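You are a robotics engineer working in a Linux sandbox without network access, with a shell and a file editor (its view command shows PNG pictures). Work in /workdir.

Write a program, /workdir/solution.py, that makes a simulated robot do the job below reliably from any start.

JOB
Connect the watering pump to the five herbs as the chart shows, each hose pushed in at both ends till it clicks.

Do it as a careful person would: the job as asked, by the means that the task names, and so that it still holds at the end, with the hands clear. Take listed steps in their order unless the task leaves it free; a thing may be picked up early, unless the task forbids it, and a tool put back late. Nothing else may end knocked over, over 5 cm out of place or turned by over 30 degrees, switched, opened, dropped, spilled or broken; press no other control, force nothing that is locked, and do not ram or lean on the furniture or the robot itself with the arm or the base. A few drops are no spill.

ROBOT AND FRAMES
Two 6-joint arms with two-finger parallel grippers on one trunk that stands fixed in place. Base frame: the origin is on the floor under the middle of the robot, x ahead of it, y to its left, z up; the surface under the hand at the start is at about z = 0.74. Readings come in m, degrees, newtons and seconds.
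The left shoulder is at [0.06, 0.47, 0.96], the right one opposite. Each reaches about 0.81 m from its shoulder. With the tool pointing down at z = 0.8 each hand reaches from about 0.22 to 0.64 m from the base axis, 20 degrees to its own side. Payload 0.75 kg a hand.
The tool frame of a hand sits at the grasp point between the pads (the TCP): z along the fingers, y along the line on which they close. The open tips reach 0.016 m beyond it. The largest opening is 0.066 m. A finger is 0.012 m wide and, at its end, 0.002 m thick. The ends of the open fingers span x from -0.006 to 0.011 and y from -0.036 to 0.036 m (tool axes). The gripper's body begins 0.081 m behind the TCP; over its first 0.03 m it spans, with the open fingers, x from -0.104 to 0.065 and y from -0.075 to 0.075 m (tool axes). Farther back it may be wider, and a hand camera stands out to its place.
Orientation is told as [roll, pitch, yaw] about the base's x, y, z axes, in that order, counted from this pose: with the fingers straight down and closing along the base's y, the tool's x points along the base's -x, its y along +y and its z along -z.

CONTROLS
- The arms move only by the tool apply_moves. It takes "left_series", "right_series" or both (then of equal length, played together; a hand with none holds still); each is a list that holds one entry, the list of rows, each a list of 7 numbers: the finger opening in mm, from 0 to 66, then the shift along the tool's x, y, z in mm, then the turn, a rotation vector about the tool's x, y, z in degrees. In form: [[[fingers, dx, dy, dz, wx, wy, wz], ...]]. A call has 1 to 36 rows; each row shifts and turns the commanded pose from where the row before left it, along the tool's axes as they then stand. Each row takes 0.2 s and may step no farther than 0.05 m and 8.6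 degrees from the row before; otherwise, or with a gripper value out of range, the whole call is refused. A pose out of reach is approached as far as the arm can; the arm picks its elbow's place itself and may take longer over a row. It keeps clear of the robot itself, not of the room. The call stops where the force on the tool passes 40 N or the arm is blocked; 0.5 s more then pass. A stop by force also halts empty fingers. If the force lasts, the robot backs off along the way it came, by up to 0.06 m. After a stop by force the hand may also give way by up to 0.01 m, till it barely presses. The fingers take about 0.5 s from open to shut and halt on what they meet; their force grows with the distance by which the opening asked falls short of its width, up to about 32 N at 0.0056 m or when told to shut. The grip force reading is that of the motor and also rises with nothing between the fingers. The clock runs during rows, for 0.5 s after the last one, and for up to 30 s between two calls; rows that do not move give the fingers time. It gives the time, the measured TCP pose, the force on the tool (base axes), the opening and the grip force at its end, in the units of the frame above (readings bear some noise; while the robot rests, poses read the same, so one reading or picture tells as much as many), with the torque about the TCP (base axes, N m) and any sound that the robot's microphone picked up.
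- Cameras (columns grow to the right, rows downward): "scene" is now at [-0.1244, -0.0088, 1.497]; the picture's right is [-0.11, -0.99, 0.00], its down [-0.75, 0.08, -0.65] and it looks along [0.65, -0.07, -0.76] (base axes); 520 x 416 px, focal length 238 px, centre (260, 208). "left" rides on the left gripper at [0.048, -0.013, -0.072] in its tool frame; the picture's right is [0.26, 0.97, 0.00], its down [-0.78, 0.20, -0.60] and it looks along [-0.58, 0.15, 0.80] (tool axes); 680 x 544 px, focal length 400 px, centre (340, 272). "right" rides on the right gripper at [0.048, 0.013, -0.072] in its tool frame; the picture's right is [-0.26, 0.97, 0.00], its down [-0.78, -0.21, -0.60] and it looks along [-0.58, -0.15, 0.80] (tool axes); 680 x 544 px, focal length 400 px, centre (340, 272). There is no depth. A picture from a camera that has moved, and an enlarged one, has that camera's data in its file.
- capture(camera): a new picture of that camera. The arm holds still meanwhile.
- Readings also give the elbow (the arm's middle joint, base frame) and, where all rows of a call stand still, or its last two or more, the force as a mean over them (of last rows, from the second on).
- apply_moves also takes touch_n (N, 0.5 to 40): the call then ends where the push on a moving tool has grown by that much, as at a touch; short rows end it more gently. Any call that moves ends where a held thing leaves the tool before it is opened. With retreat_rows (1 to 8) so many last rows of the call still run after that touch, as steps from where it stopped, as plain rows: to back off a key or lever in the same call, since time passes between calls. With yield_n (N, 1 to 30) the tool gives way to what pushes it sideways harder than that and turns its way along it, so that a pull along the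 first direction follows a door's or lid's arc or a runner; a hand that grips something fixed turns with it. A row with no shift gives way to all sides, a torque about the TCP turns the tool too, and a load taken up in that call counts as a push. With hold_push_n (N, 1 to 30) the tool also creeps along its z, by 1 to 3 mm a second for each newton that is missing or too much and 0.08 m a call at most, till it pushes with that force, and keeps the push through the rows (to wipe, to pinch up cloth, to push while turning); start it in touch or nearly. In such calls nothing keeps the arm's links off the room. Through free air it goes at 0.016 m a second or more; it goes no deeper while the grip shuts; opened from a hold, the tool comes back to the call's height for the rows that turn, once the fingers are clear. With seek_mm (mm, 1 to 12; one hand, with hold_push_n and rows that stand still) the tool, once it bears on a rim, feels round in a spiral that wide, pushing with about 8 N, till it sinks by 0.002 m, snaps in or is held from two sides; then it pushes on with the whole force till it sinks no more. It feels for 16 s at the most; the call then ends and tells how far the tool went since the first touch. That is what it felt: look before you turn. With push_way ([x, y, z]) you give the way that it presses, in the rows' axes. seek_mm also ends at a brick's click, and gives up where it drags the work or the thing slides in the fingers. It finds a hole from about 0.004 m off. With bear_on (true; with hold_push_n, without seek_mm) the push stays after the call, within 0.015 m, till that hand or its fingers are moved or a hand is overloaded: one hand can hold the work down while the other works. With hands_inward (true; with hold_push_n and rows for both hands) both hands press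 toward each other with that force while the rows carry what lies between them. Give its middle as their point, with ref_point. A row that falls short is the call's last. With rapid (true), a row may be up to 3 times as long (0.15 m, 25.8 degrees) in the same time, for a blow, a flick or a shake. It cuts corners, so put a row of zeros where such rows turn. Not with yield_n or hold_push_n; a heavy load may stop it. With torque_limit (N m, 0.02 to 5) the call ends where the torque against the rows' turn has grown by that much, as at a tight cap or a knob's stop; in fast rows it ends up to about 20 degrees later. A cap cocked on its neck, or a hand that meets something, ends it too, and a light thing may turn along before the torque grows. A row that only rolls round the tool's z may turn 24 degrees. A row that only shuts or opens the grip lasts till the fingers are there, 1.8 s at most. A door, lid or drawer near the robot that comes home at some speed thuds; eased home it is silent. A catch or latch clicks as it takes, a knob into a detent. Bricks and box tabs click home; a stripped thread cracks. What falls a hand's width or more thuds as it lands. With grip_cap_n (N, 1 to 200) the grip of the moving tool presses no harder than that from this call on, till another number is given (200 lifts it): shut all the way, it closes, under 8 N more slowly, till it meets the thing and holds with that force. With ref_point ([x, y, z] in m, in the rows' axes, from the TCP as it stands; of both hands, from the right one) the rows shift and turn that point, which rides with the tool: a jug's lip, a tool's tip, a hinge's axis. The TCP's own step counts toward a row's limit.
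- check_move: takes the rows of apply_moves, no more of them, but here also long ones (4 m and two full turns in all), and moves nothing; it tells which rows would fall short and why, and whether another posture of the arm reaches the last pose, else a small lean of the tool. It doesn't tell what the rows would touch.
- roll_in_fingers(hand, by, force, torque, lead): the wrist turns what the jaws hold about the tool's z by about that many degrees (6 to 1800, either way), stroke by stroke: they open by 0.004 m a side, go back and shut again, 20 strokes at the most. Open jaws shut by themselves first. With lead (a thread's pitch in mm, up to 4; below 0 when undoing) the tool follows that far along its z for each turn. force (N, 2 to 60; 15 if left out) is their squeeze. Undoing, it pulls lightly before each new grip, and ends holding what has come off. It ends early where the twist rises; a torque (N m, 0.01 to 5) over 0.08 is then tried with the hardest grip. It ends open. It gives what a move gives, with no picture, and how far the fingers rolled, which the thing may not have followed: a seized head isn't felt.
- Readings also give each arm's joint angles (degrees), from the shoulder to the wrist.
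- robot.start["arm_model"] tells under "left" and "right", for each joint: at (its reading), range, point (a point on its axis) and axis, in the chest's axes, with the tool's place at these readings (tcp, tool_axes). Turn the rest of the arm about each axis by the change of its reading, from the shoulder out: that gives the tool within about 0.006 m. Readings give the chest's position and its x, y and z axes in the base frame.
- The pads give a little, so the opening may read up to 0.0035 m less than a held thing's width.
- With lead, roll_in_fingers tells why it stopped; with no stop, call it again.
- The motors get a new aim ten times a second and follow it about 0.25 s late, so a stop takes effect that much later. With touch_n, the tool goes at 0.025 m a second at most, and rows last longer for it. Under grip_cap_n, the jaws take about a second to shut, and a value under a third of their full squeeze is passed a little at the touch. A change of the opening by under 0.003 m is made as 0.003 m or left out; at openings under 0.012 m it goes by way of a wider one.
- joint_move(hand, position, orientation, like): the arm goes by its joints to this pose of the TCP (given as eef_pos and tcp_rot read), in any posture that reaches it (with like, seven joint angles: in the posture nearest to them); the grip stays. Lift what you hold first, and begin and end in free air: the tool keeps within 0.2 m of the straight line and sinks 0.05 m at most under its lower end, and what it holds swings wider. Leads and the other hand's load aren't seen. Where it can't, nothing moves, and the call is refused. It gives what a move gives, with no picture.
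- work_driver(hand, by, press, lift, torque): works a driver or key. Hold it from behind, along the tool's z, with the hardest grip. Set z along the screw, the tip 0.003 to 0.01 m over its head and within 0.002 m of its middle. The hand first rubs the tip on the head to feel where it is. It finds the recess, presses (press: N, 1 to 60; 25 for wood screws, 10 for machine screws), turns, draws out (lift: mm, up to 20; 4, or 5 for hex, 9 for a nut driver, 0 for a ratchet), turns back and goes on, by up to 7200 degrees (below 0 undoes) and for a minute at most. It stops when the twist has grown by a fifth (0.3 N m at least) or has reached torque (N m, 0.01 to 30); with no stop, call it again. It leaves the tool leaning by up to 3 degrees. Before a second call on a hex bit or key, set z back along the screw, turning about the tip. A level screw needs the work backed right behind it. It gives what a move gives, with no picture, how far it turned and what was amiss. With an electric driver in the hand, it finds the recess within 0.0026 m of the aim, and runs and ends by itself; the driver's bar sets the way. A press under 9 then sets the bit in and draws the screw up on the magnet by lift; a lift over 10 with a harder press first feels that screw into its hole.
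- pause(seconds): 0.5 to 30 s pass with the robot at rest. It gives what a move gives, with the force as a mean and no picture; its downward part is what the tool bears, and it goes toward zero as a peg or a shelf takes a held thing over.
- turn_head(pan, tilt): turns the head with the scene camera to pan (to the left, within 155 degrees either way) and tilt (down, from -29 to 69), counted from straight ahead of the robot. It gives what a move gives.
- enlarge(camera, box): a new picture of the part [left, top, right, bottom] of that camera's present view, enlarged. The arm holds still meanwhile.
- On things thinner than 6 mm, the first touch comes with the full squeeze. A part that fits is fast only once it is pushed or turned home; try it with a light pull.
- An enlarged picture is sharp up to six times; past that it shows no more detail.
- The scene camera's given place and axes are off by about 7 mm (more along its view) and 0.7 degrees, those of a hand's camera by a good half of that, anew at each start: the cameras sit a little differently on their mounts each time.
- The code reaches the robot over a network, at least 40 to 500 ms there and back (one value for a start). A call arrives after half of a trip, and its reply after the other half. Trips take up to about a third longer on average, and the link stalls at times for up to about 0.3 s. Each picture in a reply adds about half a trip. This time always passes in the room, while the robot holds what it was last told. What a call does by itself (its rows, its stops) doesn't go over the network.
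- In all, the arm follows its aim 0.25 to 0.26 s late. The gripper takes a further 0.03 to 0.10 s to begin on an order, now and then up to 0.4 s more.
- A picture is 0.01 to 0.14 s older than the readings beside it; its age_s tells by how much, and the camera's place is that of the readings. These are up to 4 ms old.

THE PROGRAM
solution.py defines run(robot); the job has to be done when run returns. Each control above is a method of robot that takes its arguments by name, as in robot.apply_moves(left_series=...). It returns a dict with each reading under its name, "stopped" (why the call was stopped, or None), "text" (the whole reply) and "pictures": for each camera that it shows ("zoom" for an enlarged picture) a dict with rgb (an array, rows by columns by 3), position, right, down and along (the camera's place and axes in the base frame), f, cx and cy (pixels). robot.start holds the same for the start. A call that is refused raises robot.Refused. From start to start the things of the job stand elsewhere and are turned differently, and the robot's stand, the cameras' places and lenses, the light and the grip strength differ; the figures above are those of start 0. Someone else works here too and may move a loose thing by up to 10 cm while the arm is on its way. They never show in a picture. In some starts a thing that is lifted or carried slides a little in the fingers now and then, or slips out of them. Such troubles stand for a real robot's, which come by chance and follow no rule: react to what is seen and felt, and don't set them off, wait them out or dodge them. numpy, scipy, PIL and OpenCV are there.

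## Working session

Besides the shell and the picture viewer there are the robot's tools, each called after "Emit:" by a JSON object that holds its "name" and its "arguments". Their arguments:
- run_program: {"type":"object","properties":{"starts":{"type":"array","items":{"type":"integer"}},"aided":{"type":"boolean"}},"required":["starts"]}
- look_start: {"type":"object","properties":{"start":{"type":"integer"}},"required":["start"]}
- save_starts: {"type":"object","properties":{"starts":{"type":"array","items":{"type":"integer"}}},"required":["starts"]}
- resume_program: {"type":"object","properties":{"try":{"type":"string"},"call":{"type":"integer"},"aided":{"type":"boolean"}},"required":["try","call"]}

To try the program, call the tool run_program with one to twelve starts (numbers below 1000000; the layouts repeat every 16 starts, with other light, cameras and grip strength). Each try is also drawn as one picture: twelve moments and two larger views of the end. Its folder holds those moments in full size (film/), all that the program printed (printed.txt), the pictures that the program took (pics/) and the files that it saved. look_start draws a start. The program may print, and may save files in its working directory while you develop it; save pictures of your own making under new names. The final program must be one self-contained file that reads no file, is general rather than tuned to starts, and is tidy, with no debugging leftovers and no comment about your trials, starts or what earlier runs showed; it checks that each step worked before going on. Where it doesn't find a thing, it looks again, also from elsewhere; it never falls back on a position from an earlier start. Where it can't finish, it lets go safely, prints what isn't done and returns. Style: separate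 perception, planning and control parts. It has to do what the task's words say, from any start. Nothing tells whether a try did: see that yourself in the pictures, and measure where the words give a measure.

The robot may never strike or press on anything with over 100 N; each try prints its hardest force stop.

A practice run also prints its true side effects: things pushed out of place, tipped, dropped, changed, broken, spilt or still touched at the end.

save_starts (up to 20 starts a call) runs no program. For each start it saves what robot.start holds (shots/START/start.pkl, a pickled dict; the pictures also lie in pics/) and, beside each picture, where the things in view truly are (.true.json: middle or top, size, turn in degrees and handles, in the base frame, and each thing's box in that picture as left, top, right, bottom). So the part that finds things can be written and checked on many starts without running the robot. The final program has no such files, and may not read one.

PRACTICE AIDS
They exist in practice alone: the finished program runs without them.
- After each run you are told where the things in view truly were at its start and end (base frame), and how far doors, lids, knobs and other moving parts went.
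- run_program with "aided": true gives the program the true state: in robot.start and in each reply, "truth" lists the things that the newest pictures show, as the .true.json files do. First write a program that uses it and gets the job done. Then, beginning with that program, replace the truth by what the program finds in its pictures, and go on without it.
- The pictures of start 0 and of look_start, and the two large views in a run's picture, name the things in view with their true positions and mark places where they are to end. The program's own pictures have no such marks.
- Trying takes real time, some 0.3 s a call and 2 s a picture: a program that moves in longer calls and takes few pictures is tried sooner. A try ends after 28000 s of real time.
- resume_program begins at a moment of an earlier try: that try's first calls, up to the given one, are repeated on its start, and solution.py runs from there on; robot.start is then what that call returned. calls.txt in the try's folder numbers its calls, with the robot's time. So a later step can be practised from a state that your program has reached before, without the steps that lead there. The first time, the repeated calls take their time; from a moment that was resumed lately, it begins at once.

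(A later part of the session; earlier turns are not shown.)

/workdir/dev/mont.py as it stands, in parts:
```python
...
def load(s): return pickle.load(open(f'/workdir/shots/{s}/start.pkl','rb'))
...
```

View /workdir/dev/m.png

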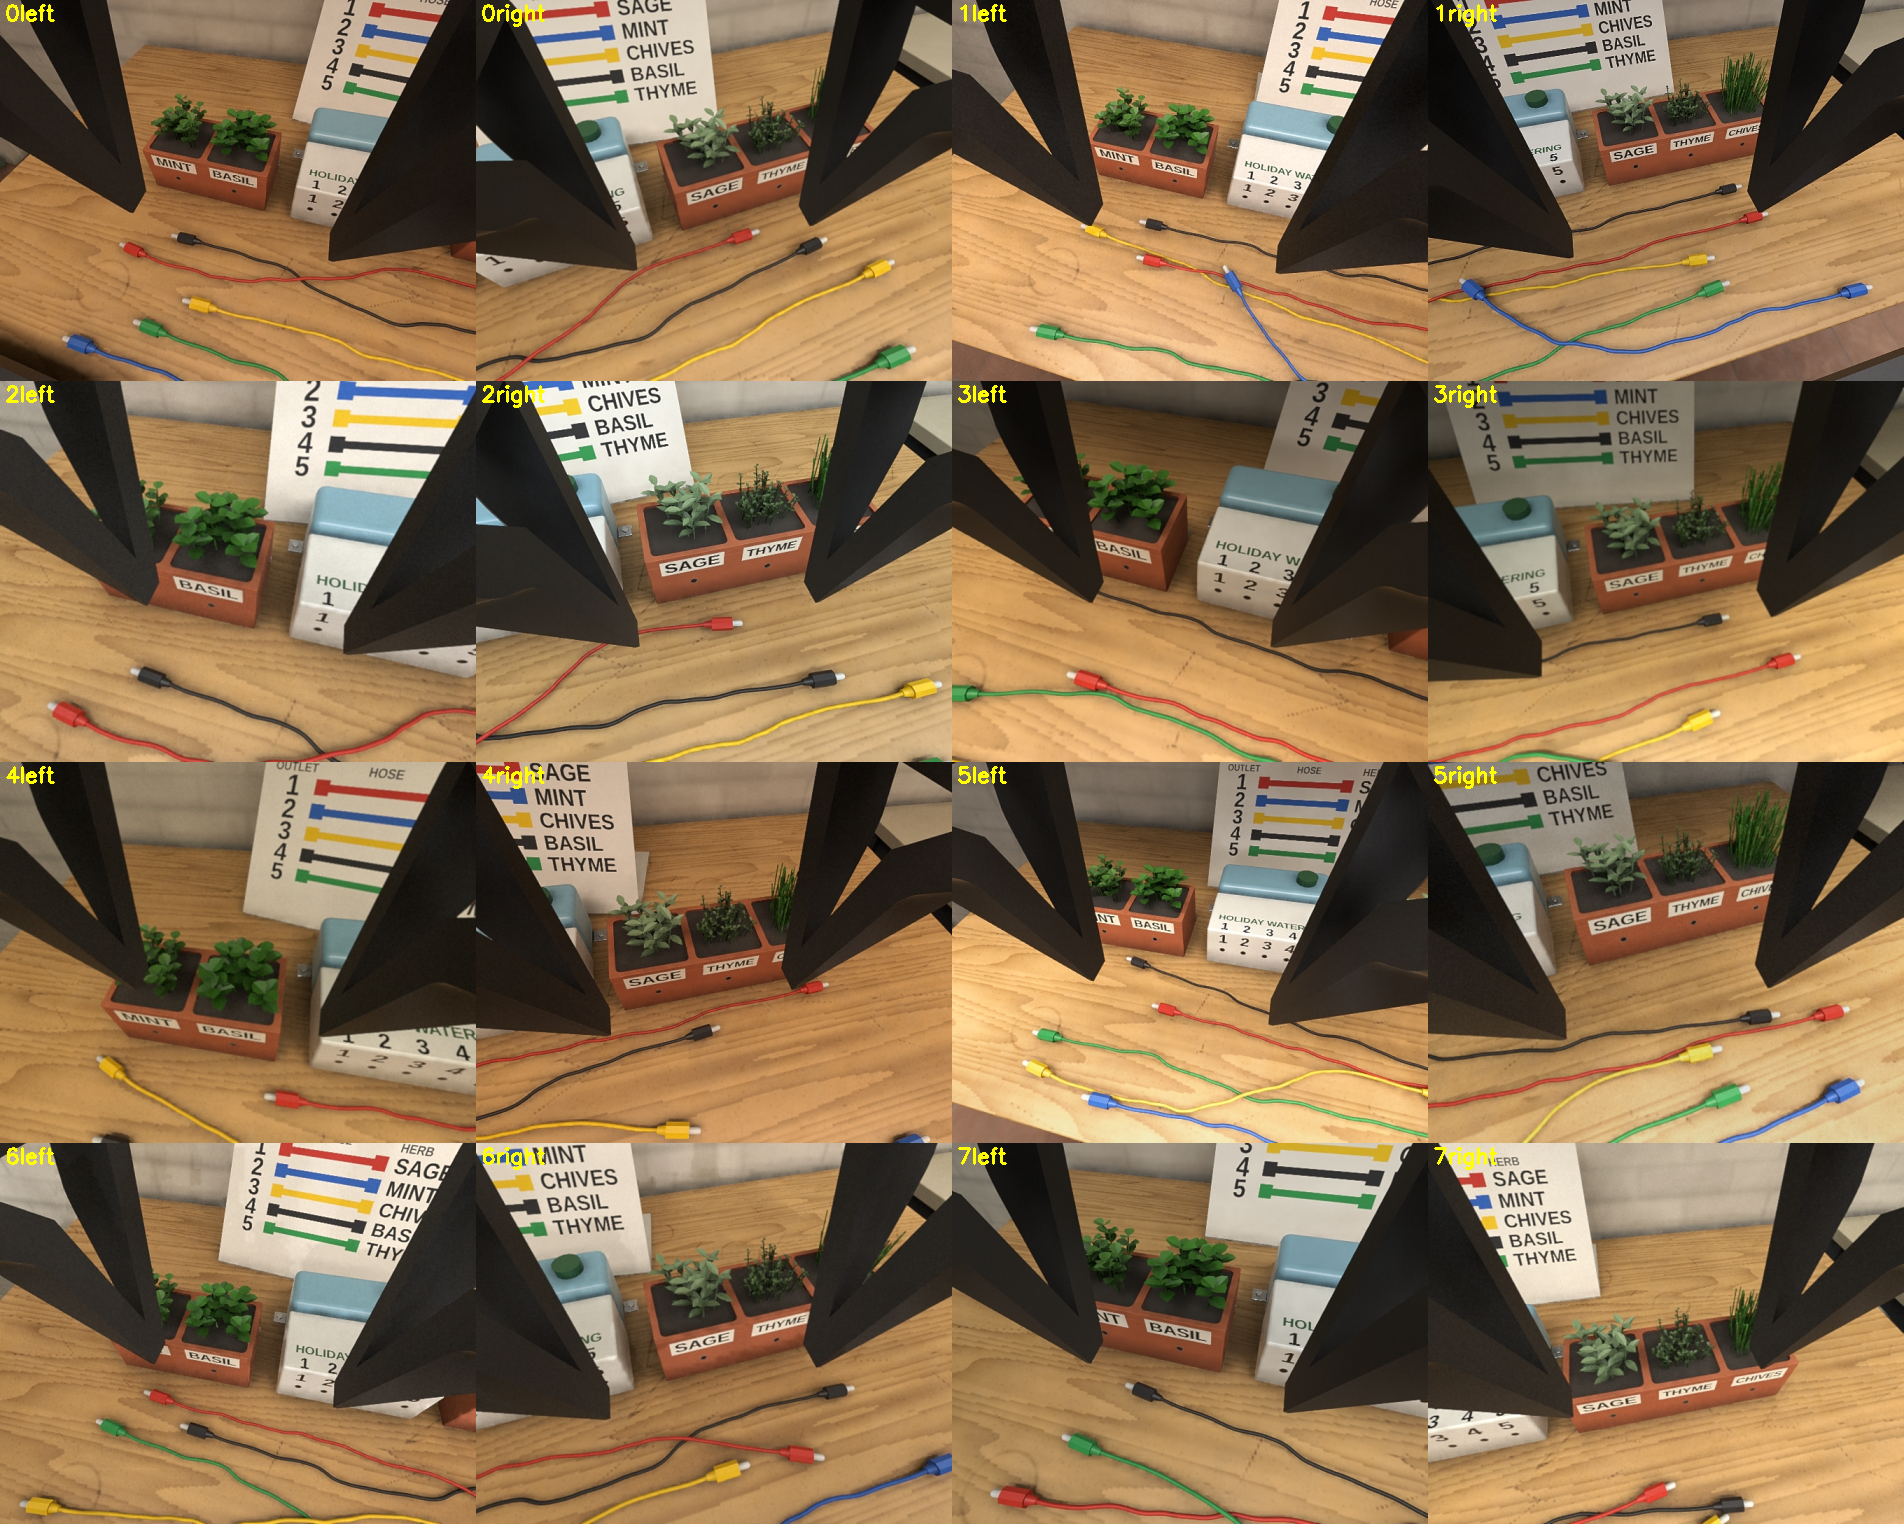

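```bash
cd /workdir; cat > dev/base.py <<'E'
import numpy as np, cv2, pickle, time
from scipy.spatial.transform import Rotation as Rot
R0 = np.diag([-1.0, 1.0, -1.0])
def rpy2R(rpy): return Rot.from_euler('xyz', rpy, degrees=True).as_matrix() @ R0
def R2rpy(R): return Rot.from_matrix(R @ R0.T).as_euler('xyz', degrees=True)
def pose(r, h): return np.array(r[h+'_eef_pos'], float), rpy2R(r[h+'_tcp_rot'])
def rows_to(p, R, p1, R1, grip, step=0.04, turn=8.0):
    rv = Rot.from_matrix(R.T @ R1).as_rotvec()
    n = int(max(1, np.ceil(np.linalg.norm(p1-p)/step), np.ceil(np.degrees(np.linalg.norm(rv))/turn)))
    rows = []
    for i in range(n):
        Ri = R @ Rot.from_rotvec(rv*i/n).as_matrix()
        rows.append([float(grip), *map(float, Ri.T @ (p1-p)/n*1000), *map(float, np.degrees(rv)/n)])
    return rows
def short(r, h):
    return f"t={r['time']} {h} p={r[h+'_eef_pos']} rot={r[h+'_tcp_rot']} F={r[h+'_wrist_force']} w={r[h+'_grip_width']} gf={r[h+'_grasp_force']} q={r[h+'_joint angles']} stop={r['stopped']}"
E
cat dev/base.py > solution.py; cat >> solution.py <<'E'
def run(robot):
    r = robot.start
    print(r.get('truth'))
    print([a for a in dir(robot) if not a.startswith('_')])
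    cmd = {h: pose(r, h) for h in ('left','right')}
    def go(h, p, rpy, grip=66, **k):
        p = np.array(p, float); R = rpy2R(rpy)
        rows = rows_to(*cmd[h], p, R, grip)
        r = robot.apply_moves(**{h+'_series': [rows]}, **k)
        cmd[h] = (p, R)
        print('cmd', p, rpy, short(r, h), list(r.get('pictures', {})))
        return r
    r = go('right', [0.33,-0.3,1.0], [0,0,0])
    print(r['text']); print(r.keys())
    r = go('left', [0.38,0.02,0.85], [0,-25,0])
    r = robot.capture(camera='left'); print(r['text']); print(r.keys())
    r = robot.enlarge(camera='left', box=[200,150,480,374]); print(r['text'])
    r = go('left', [0.45,0.02,0.80], [0,-25,0])
    r = robot.capture(camera='left')
    r = go('left', [0.45,0.02,0.80], [0,-25,0], 16)
    r = robot.capture(camera='left')
    r = go('left', [0.42,0.25,0.82], [0,-25,0])
    r = robot.capture(camera='left')
    r = go('left', [0.351,0.32,0.82], [0,-25,100])
    r = robot.capture(camera='left')
    r = go('left', [0.351,0.32,0.78], [0,-25,100])
    r = robot.capture(camera='left')
    r = robot.enlarge(camera='scene', box=[140,150,250,238])
    r = robot.enlarge(camera='scene', box=[260,140,370,228])
    r = robot.enlarge(camera='scene', box=[200,150,290,222])
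    print(robot.check_move(left_series=[[[66,0,0,-100,0,0,0],[66,0,0,0,0,0,-90]]])['text'])
E
```

```text
(no output)
```

Emit:
{"name": "run_program", "arguments": {"starts": [0], "aided": true}}

```text
start 0: the program ran to its end; ended at 19 s after 18 calls; force stops 0; side effects: none; picture: runs/003_start0/film.png
truly, at the start (base frame, m): red hose middle [0.392, 0.049, 0.744]; red plug middle [0.351, 0.32, 0.748], turned 5.0 degrees; red plug middle [0.438, -0.221, 0.748], turned 19.0 degrees; blue hose middle [0.219, 0.039, 0.743]; blue plug middle [0.215, 0.318, 0.748], turned 16.0 degrees; blue plug middle [0.224, -0.239, 0.748], turned 34.0 degrees; yellow hose middle [0.319, -0.089, 0.743]; yellow plug middle [0.305, 0.189, 0.748], turned 18.0 degrees; yellow plug middle [0.333, -0.368, 0.748], turned 26.0 degrees; black hose middle [0.38, -0.028, 0.743]; black plug middle [0.392, 0.248, 0.748], turned 27.0 degrees; black plug middle [0.391, -0.304, 0.748], turned 19.0 degrees; green hose middle [0.252, -0.039, 0.743]; green plug middle [0.259, 0.24, 0.748], turned 17.0 degrees; green plug middle [0.245, -0.317, 0.748], turned 15.0 degrees
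truly, at the end (base frame, m): red hose middle [0.392, 0.049, 0.744]; red plug middle [0.351, 0.32, 0.748], turned 5.0 degrees; red plug middle [0.438, -0.221, 0.748], turned 19.0 degrees; blue hose middle [0.219, 0.039, 0.743]; blue plug middle [0.215, 0.318, 0.748], turned 16.0 degrees; blue plug middle [0.224, -0.239, 0.748], turned 34.0 degrees; yellow hose middle [0.319, -0.089, 0.743]; yellow plug middle [0.305, 0.189, 0.748], turned 18.0 degrees; yellow plug middle [0.333, -0.368, 0.748], turned 26.0 degrees; black hose middle [0.38, -0.028, 0.743]; black plug middle [0.392, 0.248, 0.748], turned 27.0 degrees; black plug middle [0.391, -0.304, 0.748], turned 19.0 degrees; green hose middle [0.252, -0.039, 0.743]; green plug middle [0.259, 0.24, 0.748], turned 17.0 degrees; green plug middle [0.245, -0.317, 0.748], turned 15.0 degrees
-0.01]
left_grip_width: 0.066
left_grasp_force: 0.0
left_joint angles: [60.1, 12.9, 0.0, 69.7, 0.0, 98.6, 59.8]
left_elbow: [0.1221, 0.361, 1.239]
right_eef_pos: [0.3291, -0.299, 0.9998]
right_tcp_rot: [0.1, -0.1, 0.0]
right_wrist_force: [5.2, 3.0, 1.8]
right_moment: [-0.06, 0.04, -0.05]
right_grip_width: 0.066
right_grasp_force: 0.0
right_joint angles: [32.4, -6.4, 0.0, 109.0, 0.1, 77.4, 32.3]
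right_elbow: [0.082, -0.4561, 1.265]
right joints allow a turn about the tool's z of: [140.0, -200.0]
chest position: [0.0001, 0.0001, 0.9601]
chest axes: [[1.0, 0.0, 0.0], [0.0, 1.0, 0.0], [0.0, 0.0, 1.0]]
head pan, tilt: [-6.0, 49.2]
dict_keys(['stopped', 'text', 'time', 'left_eef_pos', 'left_tcp_rot', 'left_wrist_force', 'left_moment', 'left_grip_width', 'left_grasp_force', 'left_joint angles', 'left_elbow', 'right_eef_pos', 'right_tcp_rot', 'right_wrist_force', 'right_moment', 'right_grip_width', 'right_grasp_force', 'right_joint angles', 'right_elbow', "right joints allow a turn about the tool's z of", 'chest position', 'chest axes', 'head pan, tilt', 'truth', 'pictures'])
cmd [0.38 0.02 0.85] [0, -25, 0] t=3.8 left p=[0.3795, 0.024, 0.8493] rot=[0.4, -24.4, 0.0] F=[-2.3, 7.5, 1.1] w=0.066 gf=0.0 q=[62.1, 38.6, 0.0, 76.2, -26.1, 56.5, 75.0] stop=None []
taken
dict_keys(['stopped', 'text', 'taken', 'truth', 'pictures'])
2.43 times; it has an f, cx and cy of its own
cmd [0.45 0.02 0.8 ] [0, -25, 0] t=6.2 left p=[0.4478, 0.0205, 0.7997] rot=[0.3, -24.6, 0.0] F=[-6.6, 7.9, 1.6] w=0.066 gf=0.1 q=[55.9, 50.7, 0.0, 63.3, -25.1, 54.5, 68.6] stop=None []
cmd [0.45 0.02 0.8 ] [0, -25, 0] t=8.1 left p=[0.4483, 0.02, 0.7999] rot=[0.4, -24.5, 0.1] F=[-5.5, 8.6, 2.2] w=0.0158 gf=0.1 q=[55.9, 51.0, 0.0, 62.8, -25.0, 55.0, 68.5] stop=None []
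cmd [0.42 0.25 0.82] [0, -25, 0] t=10.7 left p=[0.4224, 0.2434, 0.8168] rot=[-0.2, -24.2, 0.5] F=[3.9, -3.3, -3.1] w=0.0658 gf=0.0 q=[38.9, 20.1, 0.0, 117.7, -34.3, 27.1, 68.1] stop=None []
cmd [0.351 0.32  0.82 ] [0, -25, 100] t=14.7 left p=[0.3482, 0.3177, 0.8207] rot=[0.4, -24.7, 99.1] F=[-2.7, 1.8, 0.7] w=0.0658 gf=0.1 q=[37.7, 22.7, 0.0, 112.2, -17.9, 65.0, 147.4] stop=None []
cmd [0.351 0.32  0.78 ] [0, -25, 100] t=16.3 left p=[0.3502, 0.3154, 0.783] rot=[0.1, -24.4, 99.9] F=[-1.1, 0.5, 1.3] w=0.0658 gf=0.0 q=[37.7, 28.2, 0.0, 112.2, -18.7, 59.5, 149.9] stop=None []
left hand would fall short: row 2 (row 2: joint 6 at its end (1 is at the shoulder); short by 0.001 m and 61.0 degrees; another posture of the arm reaches the last pose)
```

```bash
cd /workdir; ls runs/003_start0 runs/003_start0/*/; cat runs/003_start0/calls.txt | cut -c1-250; head -c 3500 runs/003_start0/printed.txt | tail -c 900; cat > dev/sheet.py <<'E'
import sys, cv2, numpy as np, glob, os
def sheet(files, cols=3, scale=1.0, out='/workdir/dev/m.png', flip=True):
    ims=[]
    for f in files:
        im=cv2.imread(f)
        if flip and ('left' in f or 'right' in f): im=im[::-1,::-1].copy()
        im=cv2.resize(im,(int(680*scale),int(544*scale)),interpolation=cv2.INTER_AREA)
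        cv2.putText(im,os.path.basename(f)[:-4],(5,20),0,0.6,(0,255,255),2)
        ims.append(im)
    while len(ims)%cols: ims.append(np.zeros_like(ims[0]))
    cv2.imwrite(out,np.vstack([np.hstack(ims[i:i+cols]) for i in range(0,len(ims),cols)]))
if __name__=='__main__':
    cols=int(sys.argv[1]); sc=float(sys.argv[2])
    sheet(sys.argv[3:],cols,sc)
E
python3 dev/sheet.py 3 0.95 $(ls runs/003_start0/pics/*.png | grep -v 000_)
```

```text
runs/003_start0:
calls.txt
film
film.png
pics
printed.txt
solution.py

runs/003_start0/film/:
00_0s.png
01_0s.png
02_6s.png
03_6s.png
04_6s.png
05_6s.png
06_15s.png
07_15s.png
08_15s.png
09_15s.png
10_19s.png
11_19s.png

runs/003_start0/pics/:
000_left.json
000_left.png
000_right.json
000_right.png
000_scene.json
000_scene.png
003_left.json
003_left.png
004_zoom.json
004_zoom.png
007_left.json
007_left.png
009_left.json
009_left.png
011_left.json
011_left.png
014_left.json
014_left.png
016_left.json
016_left.png
017_zoom.json
017_zoom.png
018_zoom.json
018_zoom.png
019_zoom.json
019_zoom.png
1 1.5 s apply_moves
2 3.8 s apply_moves
3 4.1 s capture
4 4.6 s enlarge
5 6.2 s apply_moves
6 6.5 s capture
7 8.1 s apply_moves
8 8.4 s capture
9 10.7 s apply_moves
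10 11.0 s capture
11 14.7 s apply_moves
12 15.0 s capture
13 16.3 s apply_moves
14 16.6 s capture
15 17.2 s enlarge
16 17.7 s enlarge
17 18.2 s enlarge
18 18.7 s check_move
.2]
left_wrist_force: [0.0, 0.1, -0.4]
left_moment: [-0.04, -0.02, -0.01]
left_grip_width: 0.066
left_grasp_force: 0.0
left_joint angles: [60.1, 12.9, 0.0, 69.7, 0.0, 98.6, 59.8]
left_elbow: [0.1221, 0.361, 1.239]
right_eef_pos: [0.3291, -0.299, 0.9998]
right_tcp_rot: [0.1, -0.1, 0.0]
right_wrist_force: [5.2, 3.0, 1.8]
right_moment: [-0.06, 0.04, -0.05]
right_grip_width: 0.066
right_grasp_force: 0.0
right_joint angles: [32.4, -6.4, 0.0, 109.0, 0.1, 77.4, 32.3]
right_elbow: [0.082, -0.4561, 1.265]
right joints allow a turn about the tool's z of: [140.0, -200.0]
chest position: [0.0001, 0.0001, 0.9601]
chest axes: [[1.0, 0.0, 0.0], [0.0, 1.0, 0.0], [0.0, 0.0, 1.0]]
head pan, tilt: [-6.0, 49.2]
dict_keys(['stopped', 'text', 'time', 'left_eef_pos', 'left_tcp_rot', 'left_wrist_force', 'left_moment', 'left_grip_width', 'left_grasp_force', 'left_joint angles', 'left_elbow', 'right_eef_pos', 'ri
```

View /workdir/dev/m.png

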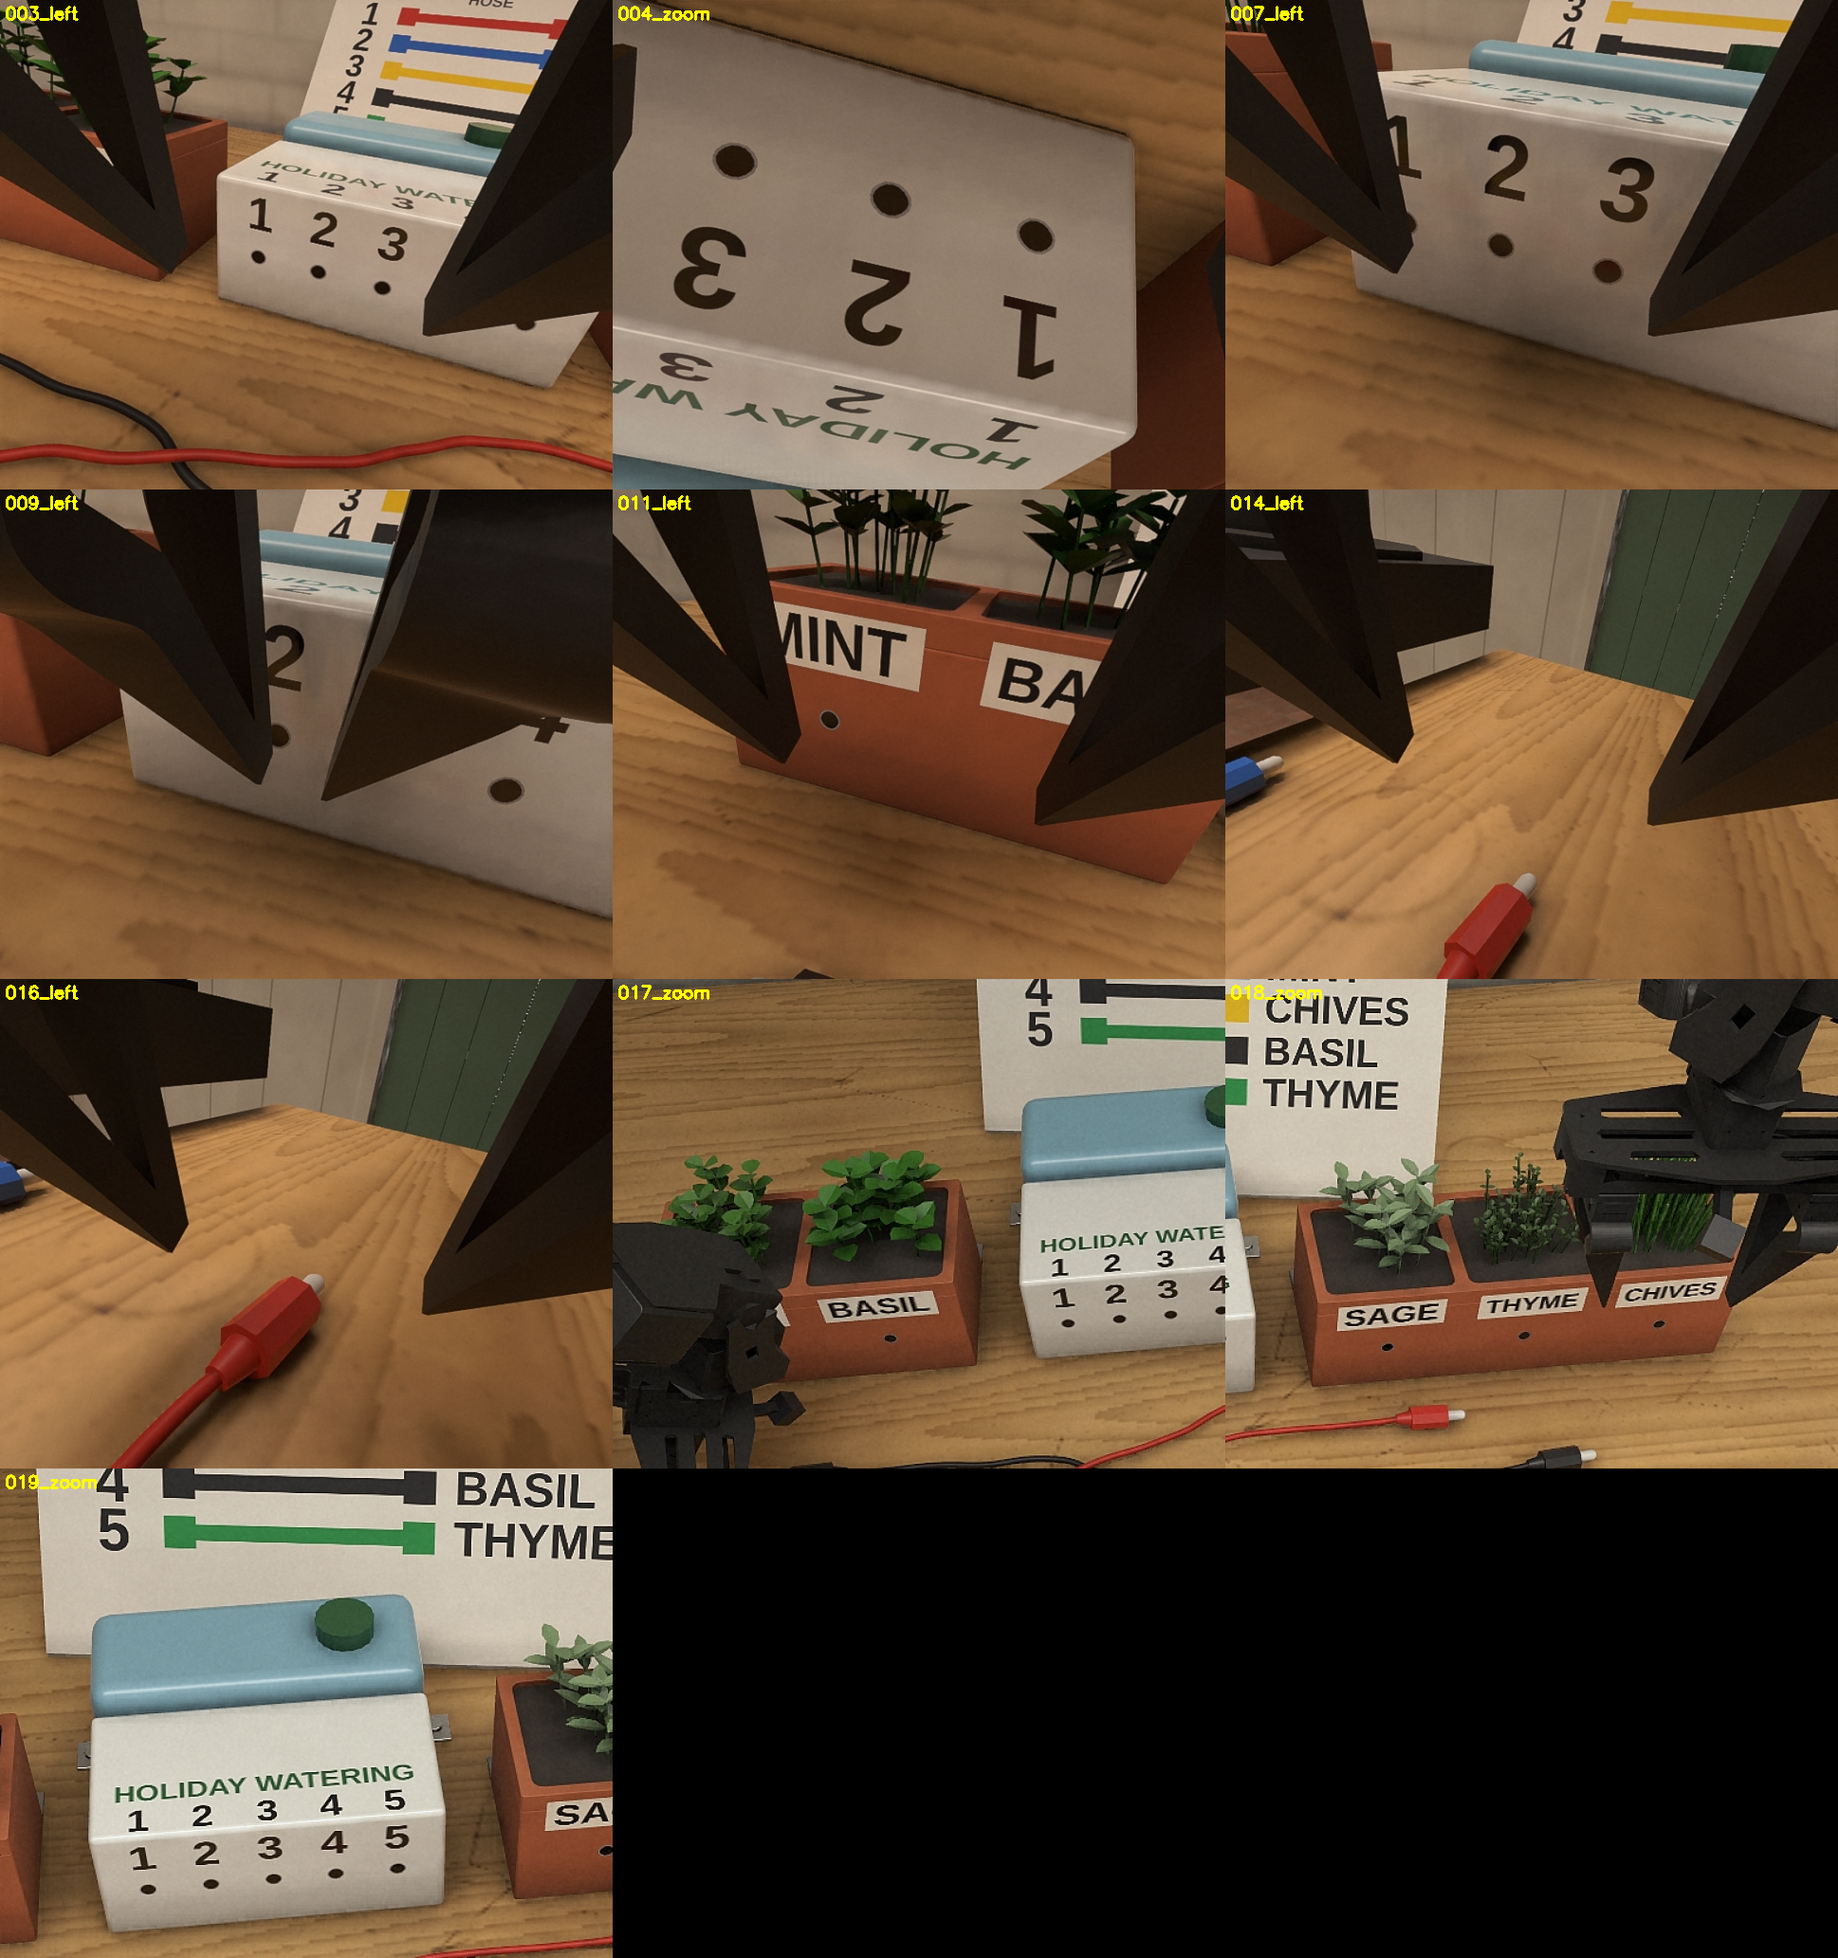

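```bash
cd /workdir; cat > dev/cam.py <<'E'
import json, numpy as np, cv2
def loadpic(path):
    d=json.load(open(path.replace('.png','.json')))
    for k in ('position','right','down','along'): d[k]=np.array(d[k],float)
    d['rgb']=cv2.imread(path)[...,::-1].copy()
    return d
def ray(p,u,v):
    d=p['right']*(u-p['cx'])/p['f']+p['down']*(v-p['cy'])/p['f']+p['along']
    return d/np.linalg.norm(d)
def onz(p,u,v,z):
    d=ray(p,u,v); return p['position']+d*(z-p['position'][2])/d[2]
def onplane(p,u,v,o,n):
    d=ray(p,u,v); return p['position']+d*((o-p['position'])@n)/(d@n)
def proj(p,X):
    X=np.asarray(X)-p['position']; z=X@p['along']
    return np.stack([p['cx']+p['f']*(X@p['right'])/z,p['cy']+p['f']*(X@p['down'])/z],-1)
E
python3 - <<'E'
import sys; sys.path.insert(0,'dev')
from cam import *
np.set_printoptions(precision=4,suppress=True)
for n in (17,18,19):
    p=loadpic(f'runs/003_start0/pics/0{n}_zoom.png'); print(p['rgb'].shape,p['f'],p['cx'],p['cy'])
k=680/622.3
def P(x,y,ox,oy,p): 
    s=p['rgb'].shape[1]/622.3
    return ((x-ox)*s,(y-oy)*s)
p=loadpic('runs/003_start0/pics/019_zoom.png')
a=onz(p,*P(110,1961,0,1491,p),.74); b=onz(p,*P(450,1940,0,1491,p),.74)
print(a,b,np.linalg.norm(a-b))
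n=np.cross(b-a,[0,0,1]); n/=np.linalg.norm(n)
for x,y in [(150,1918),(214,1913),(278,1908),(341,1902),(404,1897),(92,1868),(451,1838)]:
    print(onplane(p,*P(x,y,0,1491,p),a,n))
p=loadpic('runs/003_start0/pics/018_zoom.png')
a=onz(p,*P(1333,1407,1244.6,994,p),.74); b=onz(p,*P(1741,1374,1244.6,994,p),.74)
print(a,b,np.linalg.norm(a-b))
n=np.cross(b-a,[0,0,1]); n/=np.linalg.norm(n)
for x,y in [(1409,1368),(1548,1356),(1685,1344),(1338,1322)]:
    print(onplane(p,*P(x,y,1244.6,994,p),a,n))
for x,y in [(1418,1442),(1434,1440),(1472,1438),(1488,1436)]:
    print(onz(p,*P(x,y,1244.6,994,p),.748))
E
python3 - <<'E'
import cv2
a=cv2.imread('/workdir/runs/003_start0/film.png'); print(a.shape)
E
```

```text
(416, 520, 3) 1123.1 567.3 274.2
(416, 520, 3) 1123.1 0.0 321.5
(416, 520, 3) 1372.6 346.7 335.1
[0.4909 0.1063 0.74  ] [ 0.4857 -0.0943  0.74  ] 0.20060638839371378
[0.4902 0.0784 0.7767]
[0.4892 0.0419 0.7777]
[0.4883 0.0053 0.7787]
[ 0.4873 -0.0309  0.7807]
[ 0.4864 -0.0671  0.7817]
[0.4909 0.1046 0.8221]
[ 0.4857 -0.0934  0.8294]
[ 0.4914 -0.1389  0.74  ] [ 0.491  -0.4464  0.74  ] 0.30754011775293855
[ 0.4913 -0.1917  0.777 ]
[ 0.4912 -0.2927  0.7781]
[ 0.4911 -0.3934  0.7793]
[ 0.4914 -0.1377  0.8308]
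[ 0.4468 -0.1926  0.748 ]
[ 0.4473 -0.2042  0.748 ]
[ 0.4463 -0.2313  0.748 ]
[ 0.4469 -0.243   0.748 ]
(1000, 1280, 3)
```

View /workdir/runs/003_start0/film.png

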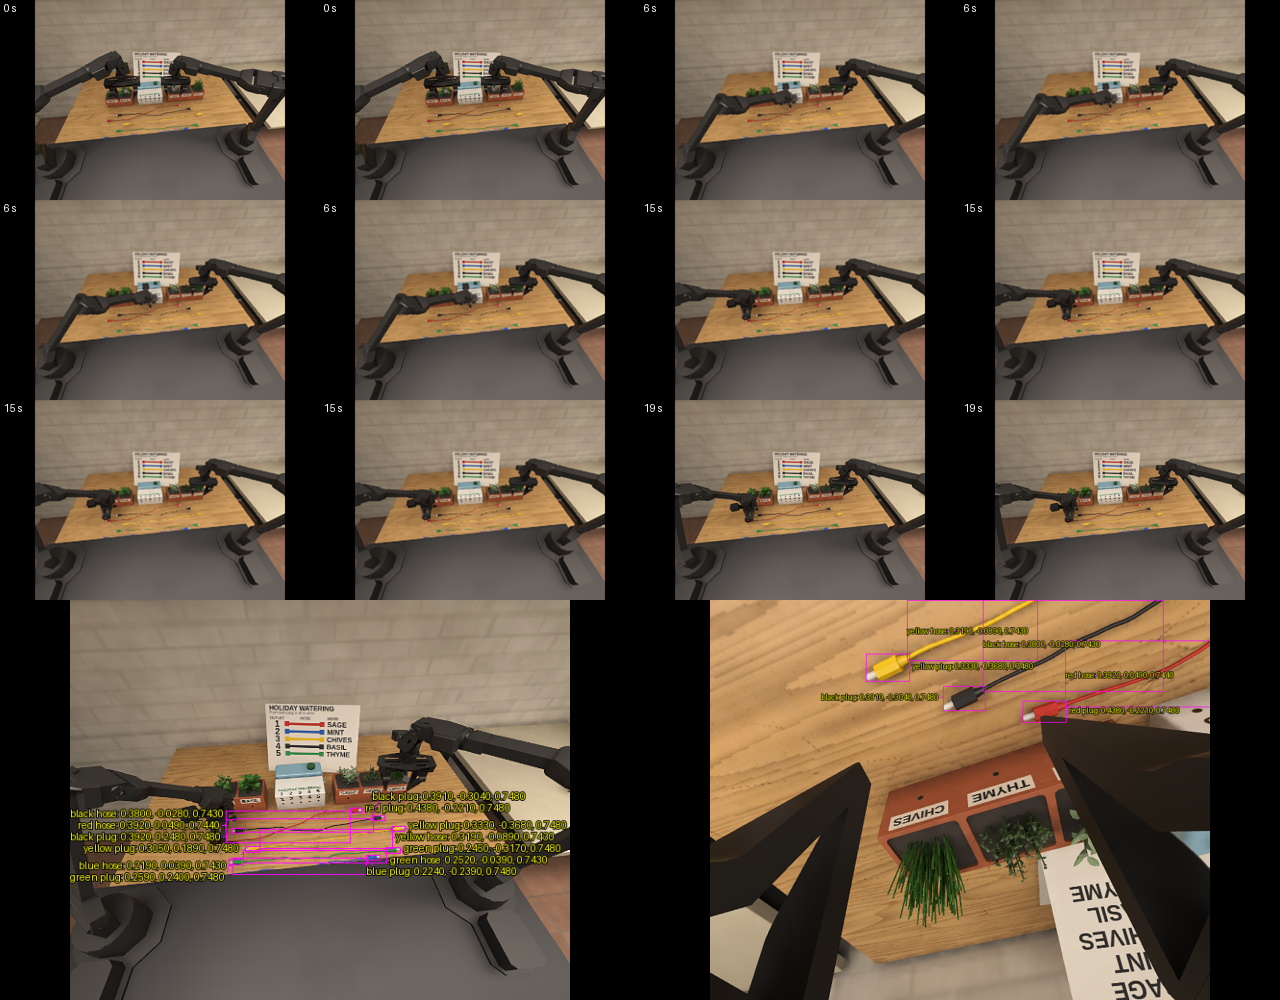

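```bash
cd /workdir; cat >> dev/base.py <<'E'
class Dev:
    def __init__(s, robot):
        s.robot=robot; s.r=robot.start; s.cmd={h: pose(s.r,h) for h in ('left','right')}; s.log=[]; s.grip={'left':66,'right':66}
    def go(s,h,p,rpy,grip=None,step=0.04,wait=0,quiet=False,**k):
        p=np.array(p,float); R=rpy2R(rpy) if np.ndim(rpy)==1 else rpy
        if grip is not None: s.grip[h]=grip
        rows=rows_to(*s.cmd[h],p,R,s.grip[h],step)+[[s.grip[h],0,0,0,0,0,0]]*wait
        for i in range(0,len(rows),36):
            s.r=s.robot.apply_moves(**{h+'_series':[rows[i:i+36]]},**k)
        s.cmd[h]=(p,R)
        if not quiet: print('cmd',p.round(4),R2rpy(R).round(1),short(s.r,h))
        extra=[l for l in s.r['text'].split('\n') if not l.startswith(('left','right','chest','head','time'))]
        if extra: print('   >>',extra)
        return s.r
    def snap(s,h,box=None):
        c=s.robot.capture(camera=h) if box is None else s.robot.enlarge(camera=h,box=box)
        pic=list(c['pictures'].values())[0]
        s.log.append(dict(cam=h,pic=pic,truth=c.get('truth'),r={k:v for k,v in s.r.items() if k not in('pictures','truth')},cmd=dict(s.cmd)))
        return c
    def save(s): pickle.dump(dict(log=s.log,model=s.robot.start.get('arm_model')),open('log.pkl','wb'))
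E
cat dev/base.py > solution.py; cat >> solution.py <<'E'
def run(robot):
    d=Dev(robot); rng=np.random.default_rng(0)
    for h,sg in (('left',1),('right',-1)):
        o='right' if sg>0 else 'left'
        d.go(o,[0.3,-0.45*sg,1.0],[0,0,0],quiet=True)
        for y in (0.0,0.1,0.2,0.3):
            for x,z,pit in ((0.30,0.98,0),(0.33,0.9,-20),(0.38,0.84,-25),(0.43,0.8,-25)):
                d.go(h,[x,y*sg,z],[rng.uniform(-8,8),pit,rng.uniform(-8,8)],quiet=True); d.snap(h)
        d.go(h,[0.33,0.3*sg,0.9],[0,-10,0],quiet=True); d.snap(h)
        for y in (0.3,0.2,0.1):
            for x,z,pit,yaw in ((0.33,0.95,10,30),(0.28,0.95,10,60),(0.33,0.92,5,90),(0.25,0.86,-10,90),(0.35,0.82,-25,90),(0.3,0.92,0,60)):
                d.go(h,[x,y*sg,z],[0,pit,yaw*sg],quiet=True); d.snap(h)
        d.go(h,[0.33,0.1*sg,0.9],[0,-10,0],quiet=True)
        for k in range(3):
          for dp in ([.005,0,0],[-.005,0,0],[0,.005,0],[0,-.005,0],[0,0,.005],[0,0,-.005]):
            d.go(h,np.array([0.38,0.05*sg,0.84])+np.array(dp)*(k+1),[0,-25,0]); d.snap(h)
        d.go(h,[0.33,0.1*sg,0.98],[0,0,0],quiet=True)
    d.save()
E
```

```text
(no output)
```

Emit:
{"name": "run_program", "arguments": {"starts": [0], "aided": true}}

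```text
start 0: the program ran to its end; ended at 222 s after 218 calls; force stops 0; side effects: none; picture: runs/004_start0/film.png
truly, at the start (base frame, m): red hose middle [0.392, 0.049, 0.744]; red plug middle [0.351, 0.32, 0.748], turned 5.0 degrees; red plug middle [0.438, -0.221, 0.748], turned 19.0 degrees; blue hose middle [0.219, 0.039, 0.743]; blue plug middle [0.215, 0.318, 0.748], turned 16.0 degrees; blue plug middle [0.224, -0.239, 0.748], turned 34.0 degrees; yellow hose middle [0.319, -0.089, 0.743]; yellow plug middle [0.305, 0.189, 0.748], turned 18.0 degrees; yellow plug middle [0.333, -0.368, 0.748], turned 26.0 degrees; black hose middle [0.38, -0.028, 0.743]; black plug middle [0.392, 0.248, 0.748], turned 27.0 degrees; black plug middle [0.391, -0.304, 0.748], turned 19.0 degrees; green hose middle [0.252, -0.039, 0.743]; green plug middle [0.259, 0.24, 0.748], turned 17.0 degrees; green plug middle [0.245, -0.317, 0.748], turned 15.0 degrees
truly, at the end (base frame, m): red hose middle [0.392, 0.049, 0.744]; red plug middle [0.351, 0.32, 0.748], turned 5.0 degrees; red plug middle [0.438, -0.221, 0.748], turned 19.0 degrees; blue hose middle [0.219, 0.039, 0.743]; blue plug middle [0.224, -0.239, 0.748], turned 34.0 degrees; yellow hose middle [0.319, -0.089, 0.743]; yellow plug middle [0.305, 0.189, 0.748], turned 18.0 degrees; yellow plug middle [0.333, -0.368, 0.748], turned 26.0 degrees; black hose middle [0.38, -0.028, 0.743]; black plug middle [0.392, 0.248, 0.748], turned 27.0 degrees; black plug middle [0.391, -0.304, 0.748], turned 19.0 degrees; green hose middle [0.252, -0.039, 0.743]; green plug middle [0.259, 0.24, 0.748], turned 17.0 degrees; green plug middle [0.245, -0.317, 0.748], turned 15.0 degrees
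0.3798, -0.0496, 0.838] rot=[-0.3, -25.1, 0.2] F=[0.8, -0.2, 1.3] w=0.066 gf=0.0 q=[60.8, 35.5, 0.0, 84.6, -28.6, 50.9, 77.2] stop=None
cmd [ 0.39 -0.05  0.84] [  0. -25.   0.] t=202.1 right p=[0.3872, -0.0501, 0.8419] rot=[-0.2, -25.1, 0.1] F=[-4.2, -7.0, 0.5] w=0.066 gf=0.0 q=[60.0, 35.7, 0.0, 83.5, -28.2, 51.4, 76.0] stop=None
cmd [ 0.37 -0.05  0.84] [  0. -25.   0.] t=203.8 right p=[0.3727, -0.0511, 0.8335] rot=[-1.1, -24.7, 0.2] F=[3.6, 7.9, -2.1] w=0.066 gf=0.0 q=[61.5, 35.6, 0.0, 85.3, -28.7, 51.4, 78.1] stop=None
cmd [ 0.38 -0.04  0.84] [  0. -25.   0.] t=205.3 right p=[0.3775, -0.0407, 0.8414] rot=[-0.3, -25.2, 0.2] F=[-4.0, -6.3, 0.4] w=0.066 gf=0.1 q=[61.6, 36.4, 0.0, 82.3, -28.2, 52.5, 77.1] stop=None
cmd [ 0.38 -0.06  0.84] [  0. -25.   0.] t=206.9 right p=[0.3801, -0.0569, 0.8339] rot=[-0.9, -24.7, 0.4] F=[4.5, 6.6, -1.6] w=0.066 gf=0.0 q=[60.3, 35.2, 0.0, 86.1, -28.6, 50.3, 77.0] stop=None
cmd [ 0.38 -0.05  0.85] [  0. -25.   0.] t=208.5 right p=[0.3813, -0.0566, 0.8412] rot=[-1.4, -24.6, 0.0] F=[-0.6, -1.5, -3.6] w=0.066 gf=0.1 q=[60.3, 35.0, 0.0, 84.6, -28.1, 52.4, 76.4] stop=None
cmd [ 0.38 -0.05  0.83] [  0. -25.   0.] t=210.1 right p=[0.384, -0.0501, 0.8385] rot=[0.3, -25.4, -0.5] F=[0.9, 1.5, 2.8] w=0.066 gf=0.0 q=[60.4, 35.5, 0.0, 84.6, -28.8, 50.3, 77.5] stop=None
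cmd [ 0.395 -0.05   0.84 ] [  0. -25.   0.] t=211.7 right p=[0.3921, -0.0515, 0.8427] rot=[-0.3, -25.1, 0.1] F=[-4.1, -6.7, 1.8] w=0.066 gf=0.0 q=[59.5, 35.8, 0.0, 83.0, -28.0, 51.5, 75.2] stop=None
cmd [ 0.365 -0.05   0.84 ] [  0. -25.   0.] t=213.2 right p=[0.3668, -0.0504, 0.8335] rot=[-1.0, -24.7, 0.4] F=[3.2, 7.3, -1.8] w=0.066 gf=0.0 q=[62.1, 35.2, 0.0, 86.1, -28.9, 51.2, 78.8] stop=None
cmd [ 0.38  -0.035  0.84 ] [  0. -25.   0.] t=214.7 right p=[0.3757, -0.0355, 0.8412] rot=[-0.3, -25.2, 0.3] F=[-3.6, -7.1, 0.5] w=0.066 gf=0.0 q=[62.0, 37.0, 0.0, 81.2, -28.1, 53.0, 77.2] stop=None
cmd [ 0.38  -0.065  0.84 ] [  0. -25.   0.] t=216.4 right p=[0.3791, -0.0633, 0.8331] rot=[-1.0, -24.7, 0.6] F=[3.9, 6.5, -2.0] w=0.066 gf=0.0 q=[60.1, 34.3, 0.0, 87.8, -29.0, 49.5, 77.1] stop=None
cmd [ 0.38  -0.05   0.855] [  0. -25.   0.] t=218.0 right p=[0.3809, -0.0544, 0.8494] rot=[-0.8, -24.9, -0.3] F=[-2.7, -4.0, -1.3] w=0.066 gf=0.1 q=[60.5, 34.2, 0.0, 84.4, -28.0, 52.8, 76.3] stop=None
cmd [ 0.38  -0.05   0.825] [  0. -25.   0.] t=219.5 right p=[0.3823, -0.0497, 0.8323] rot=[0.3, -25.4, -0.4] F=[1.4, 1.5, 2.0] w=0.066 gf=0.0 q=[60.6, 36.1, 0.0, 84.9, -29.2, 49.6, 78.2] stop=None
```

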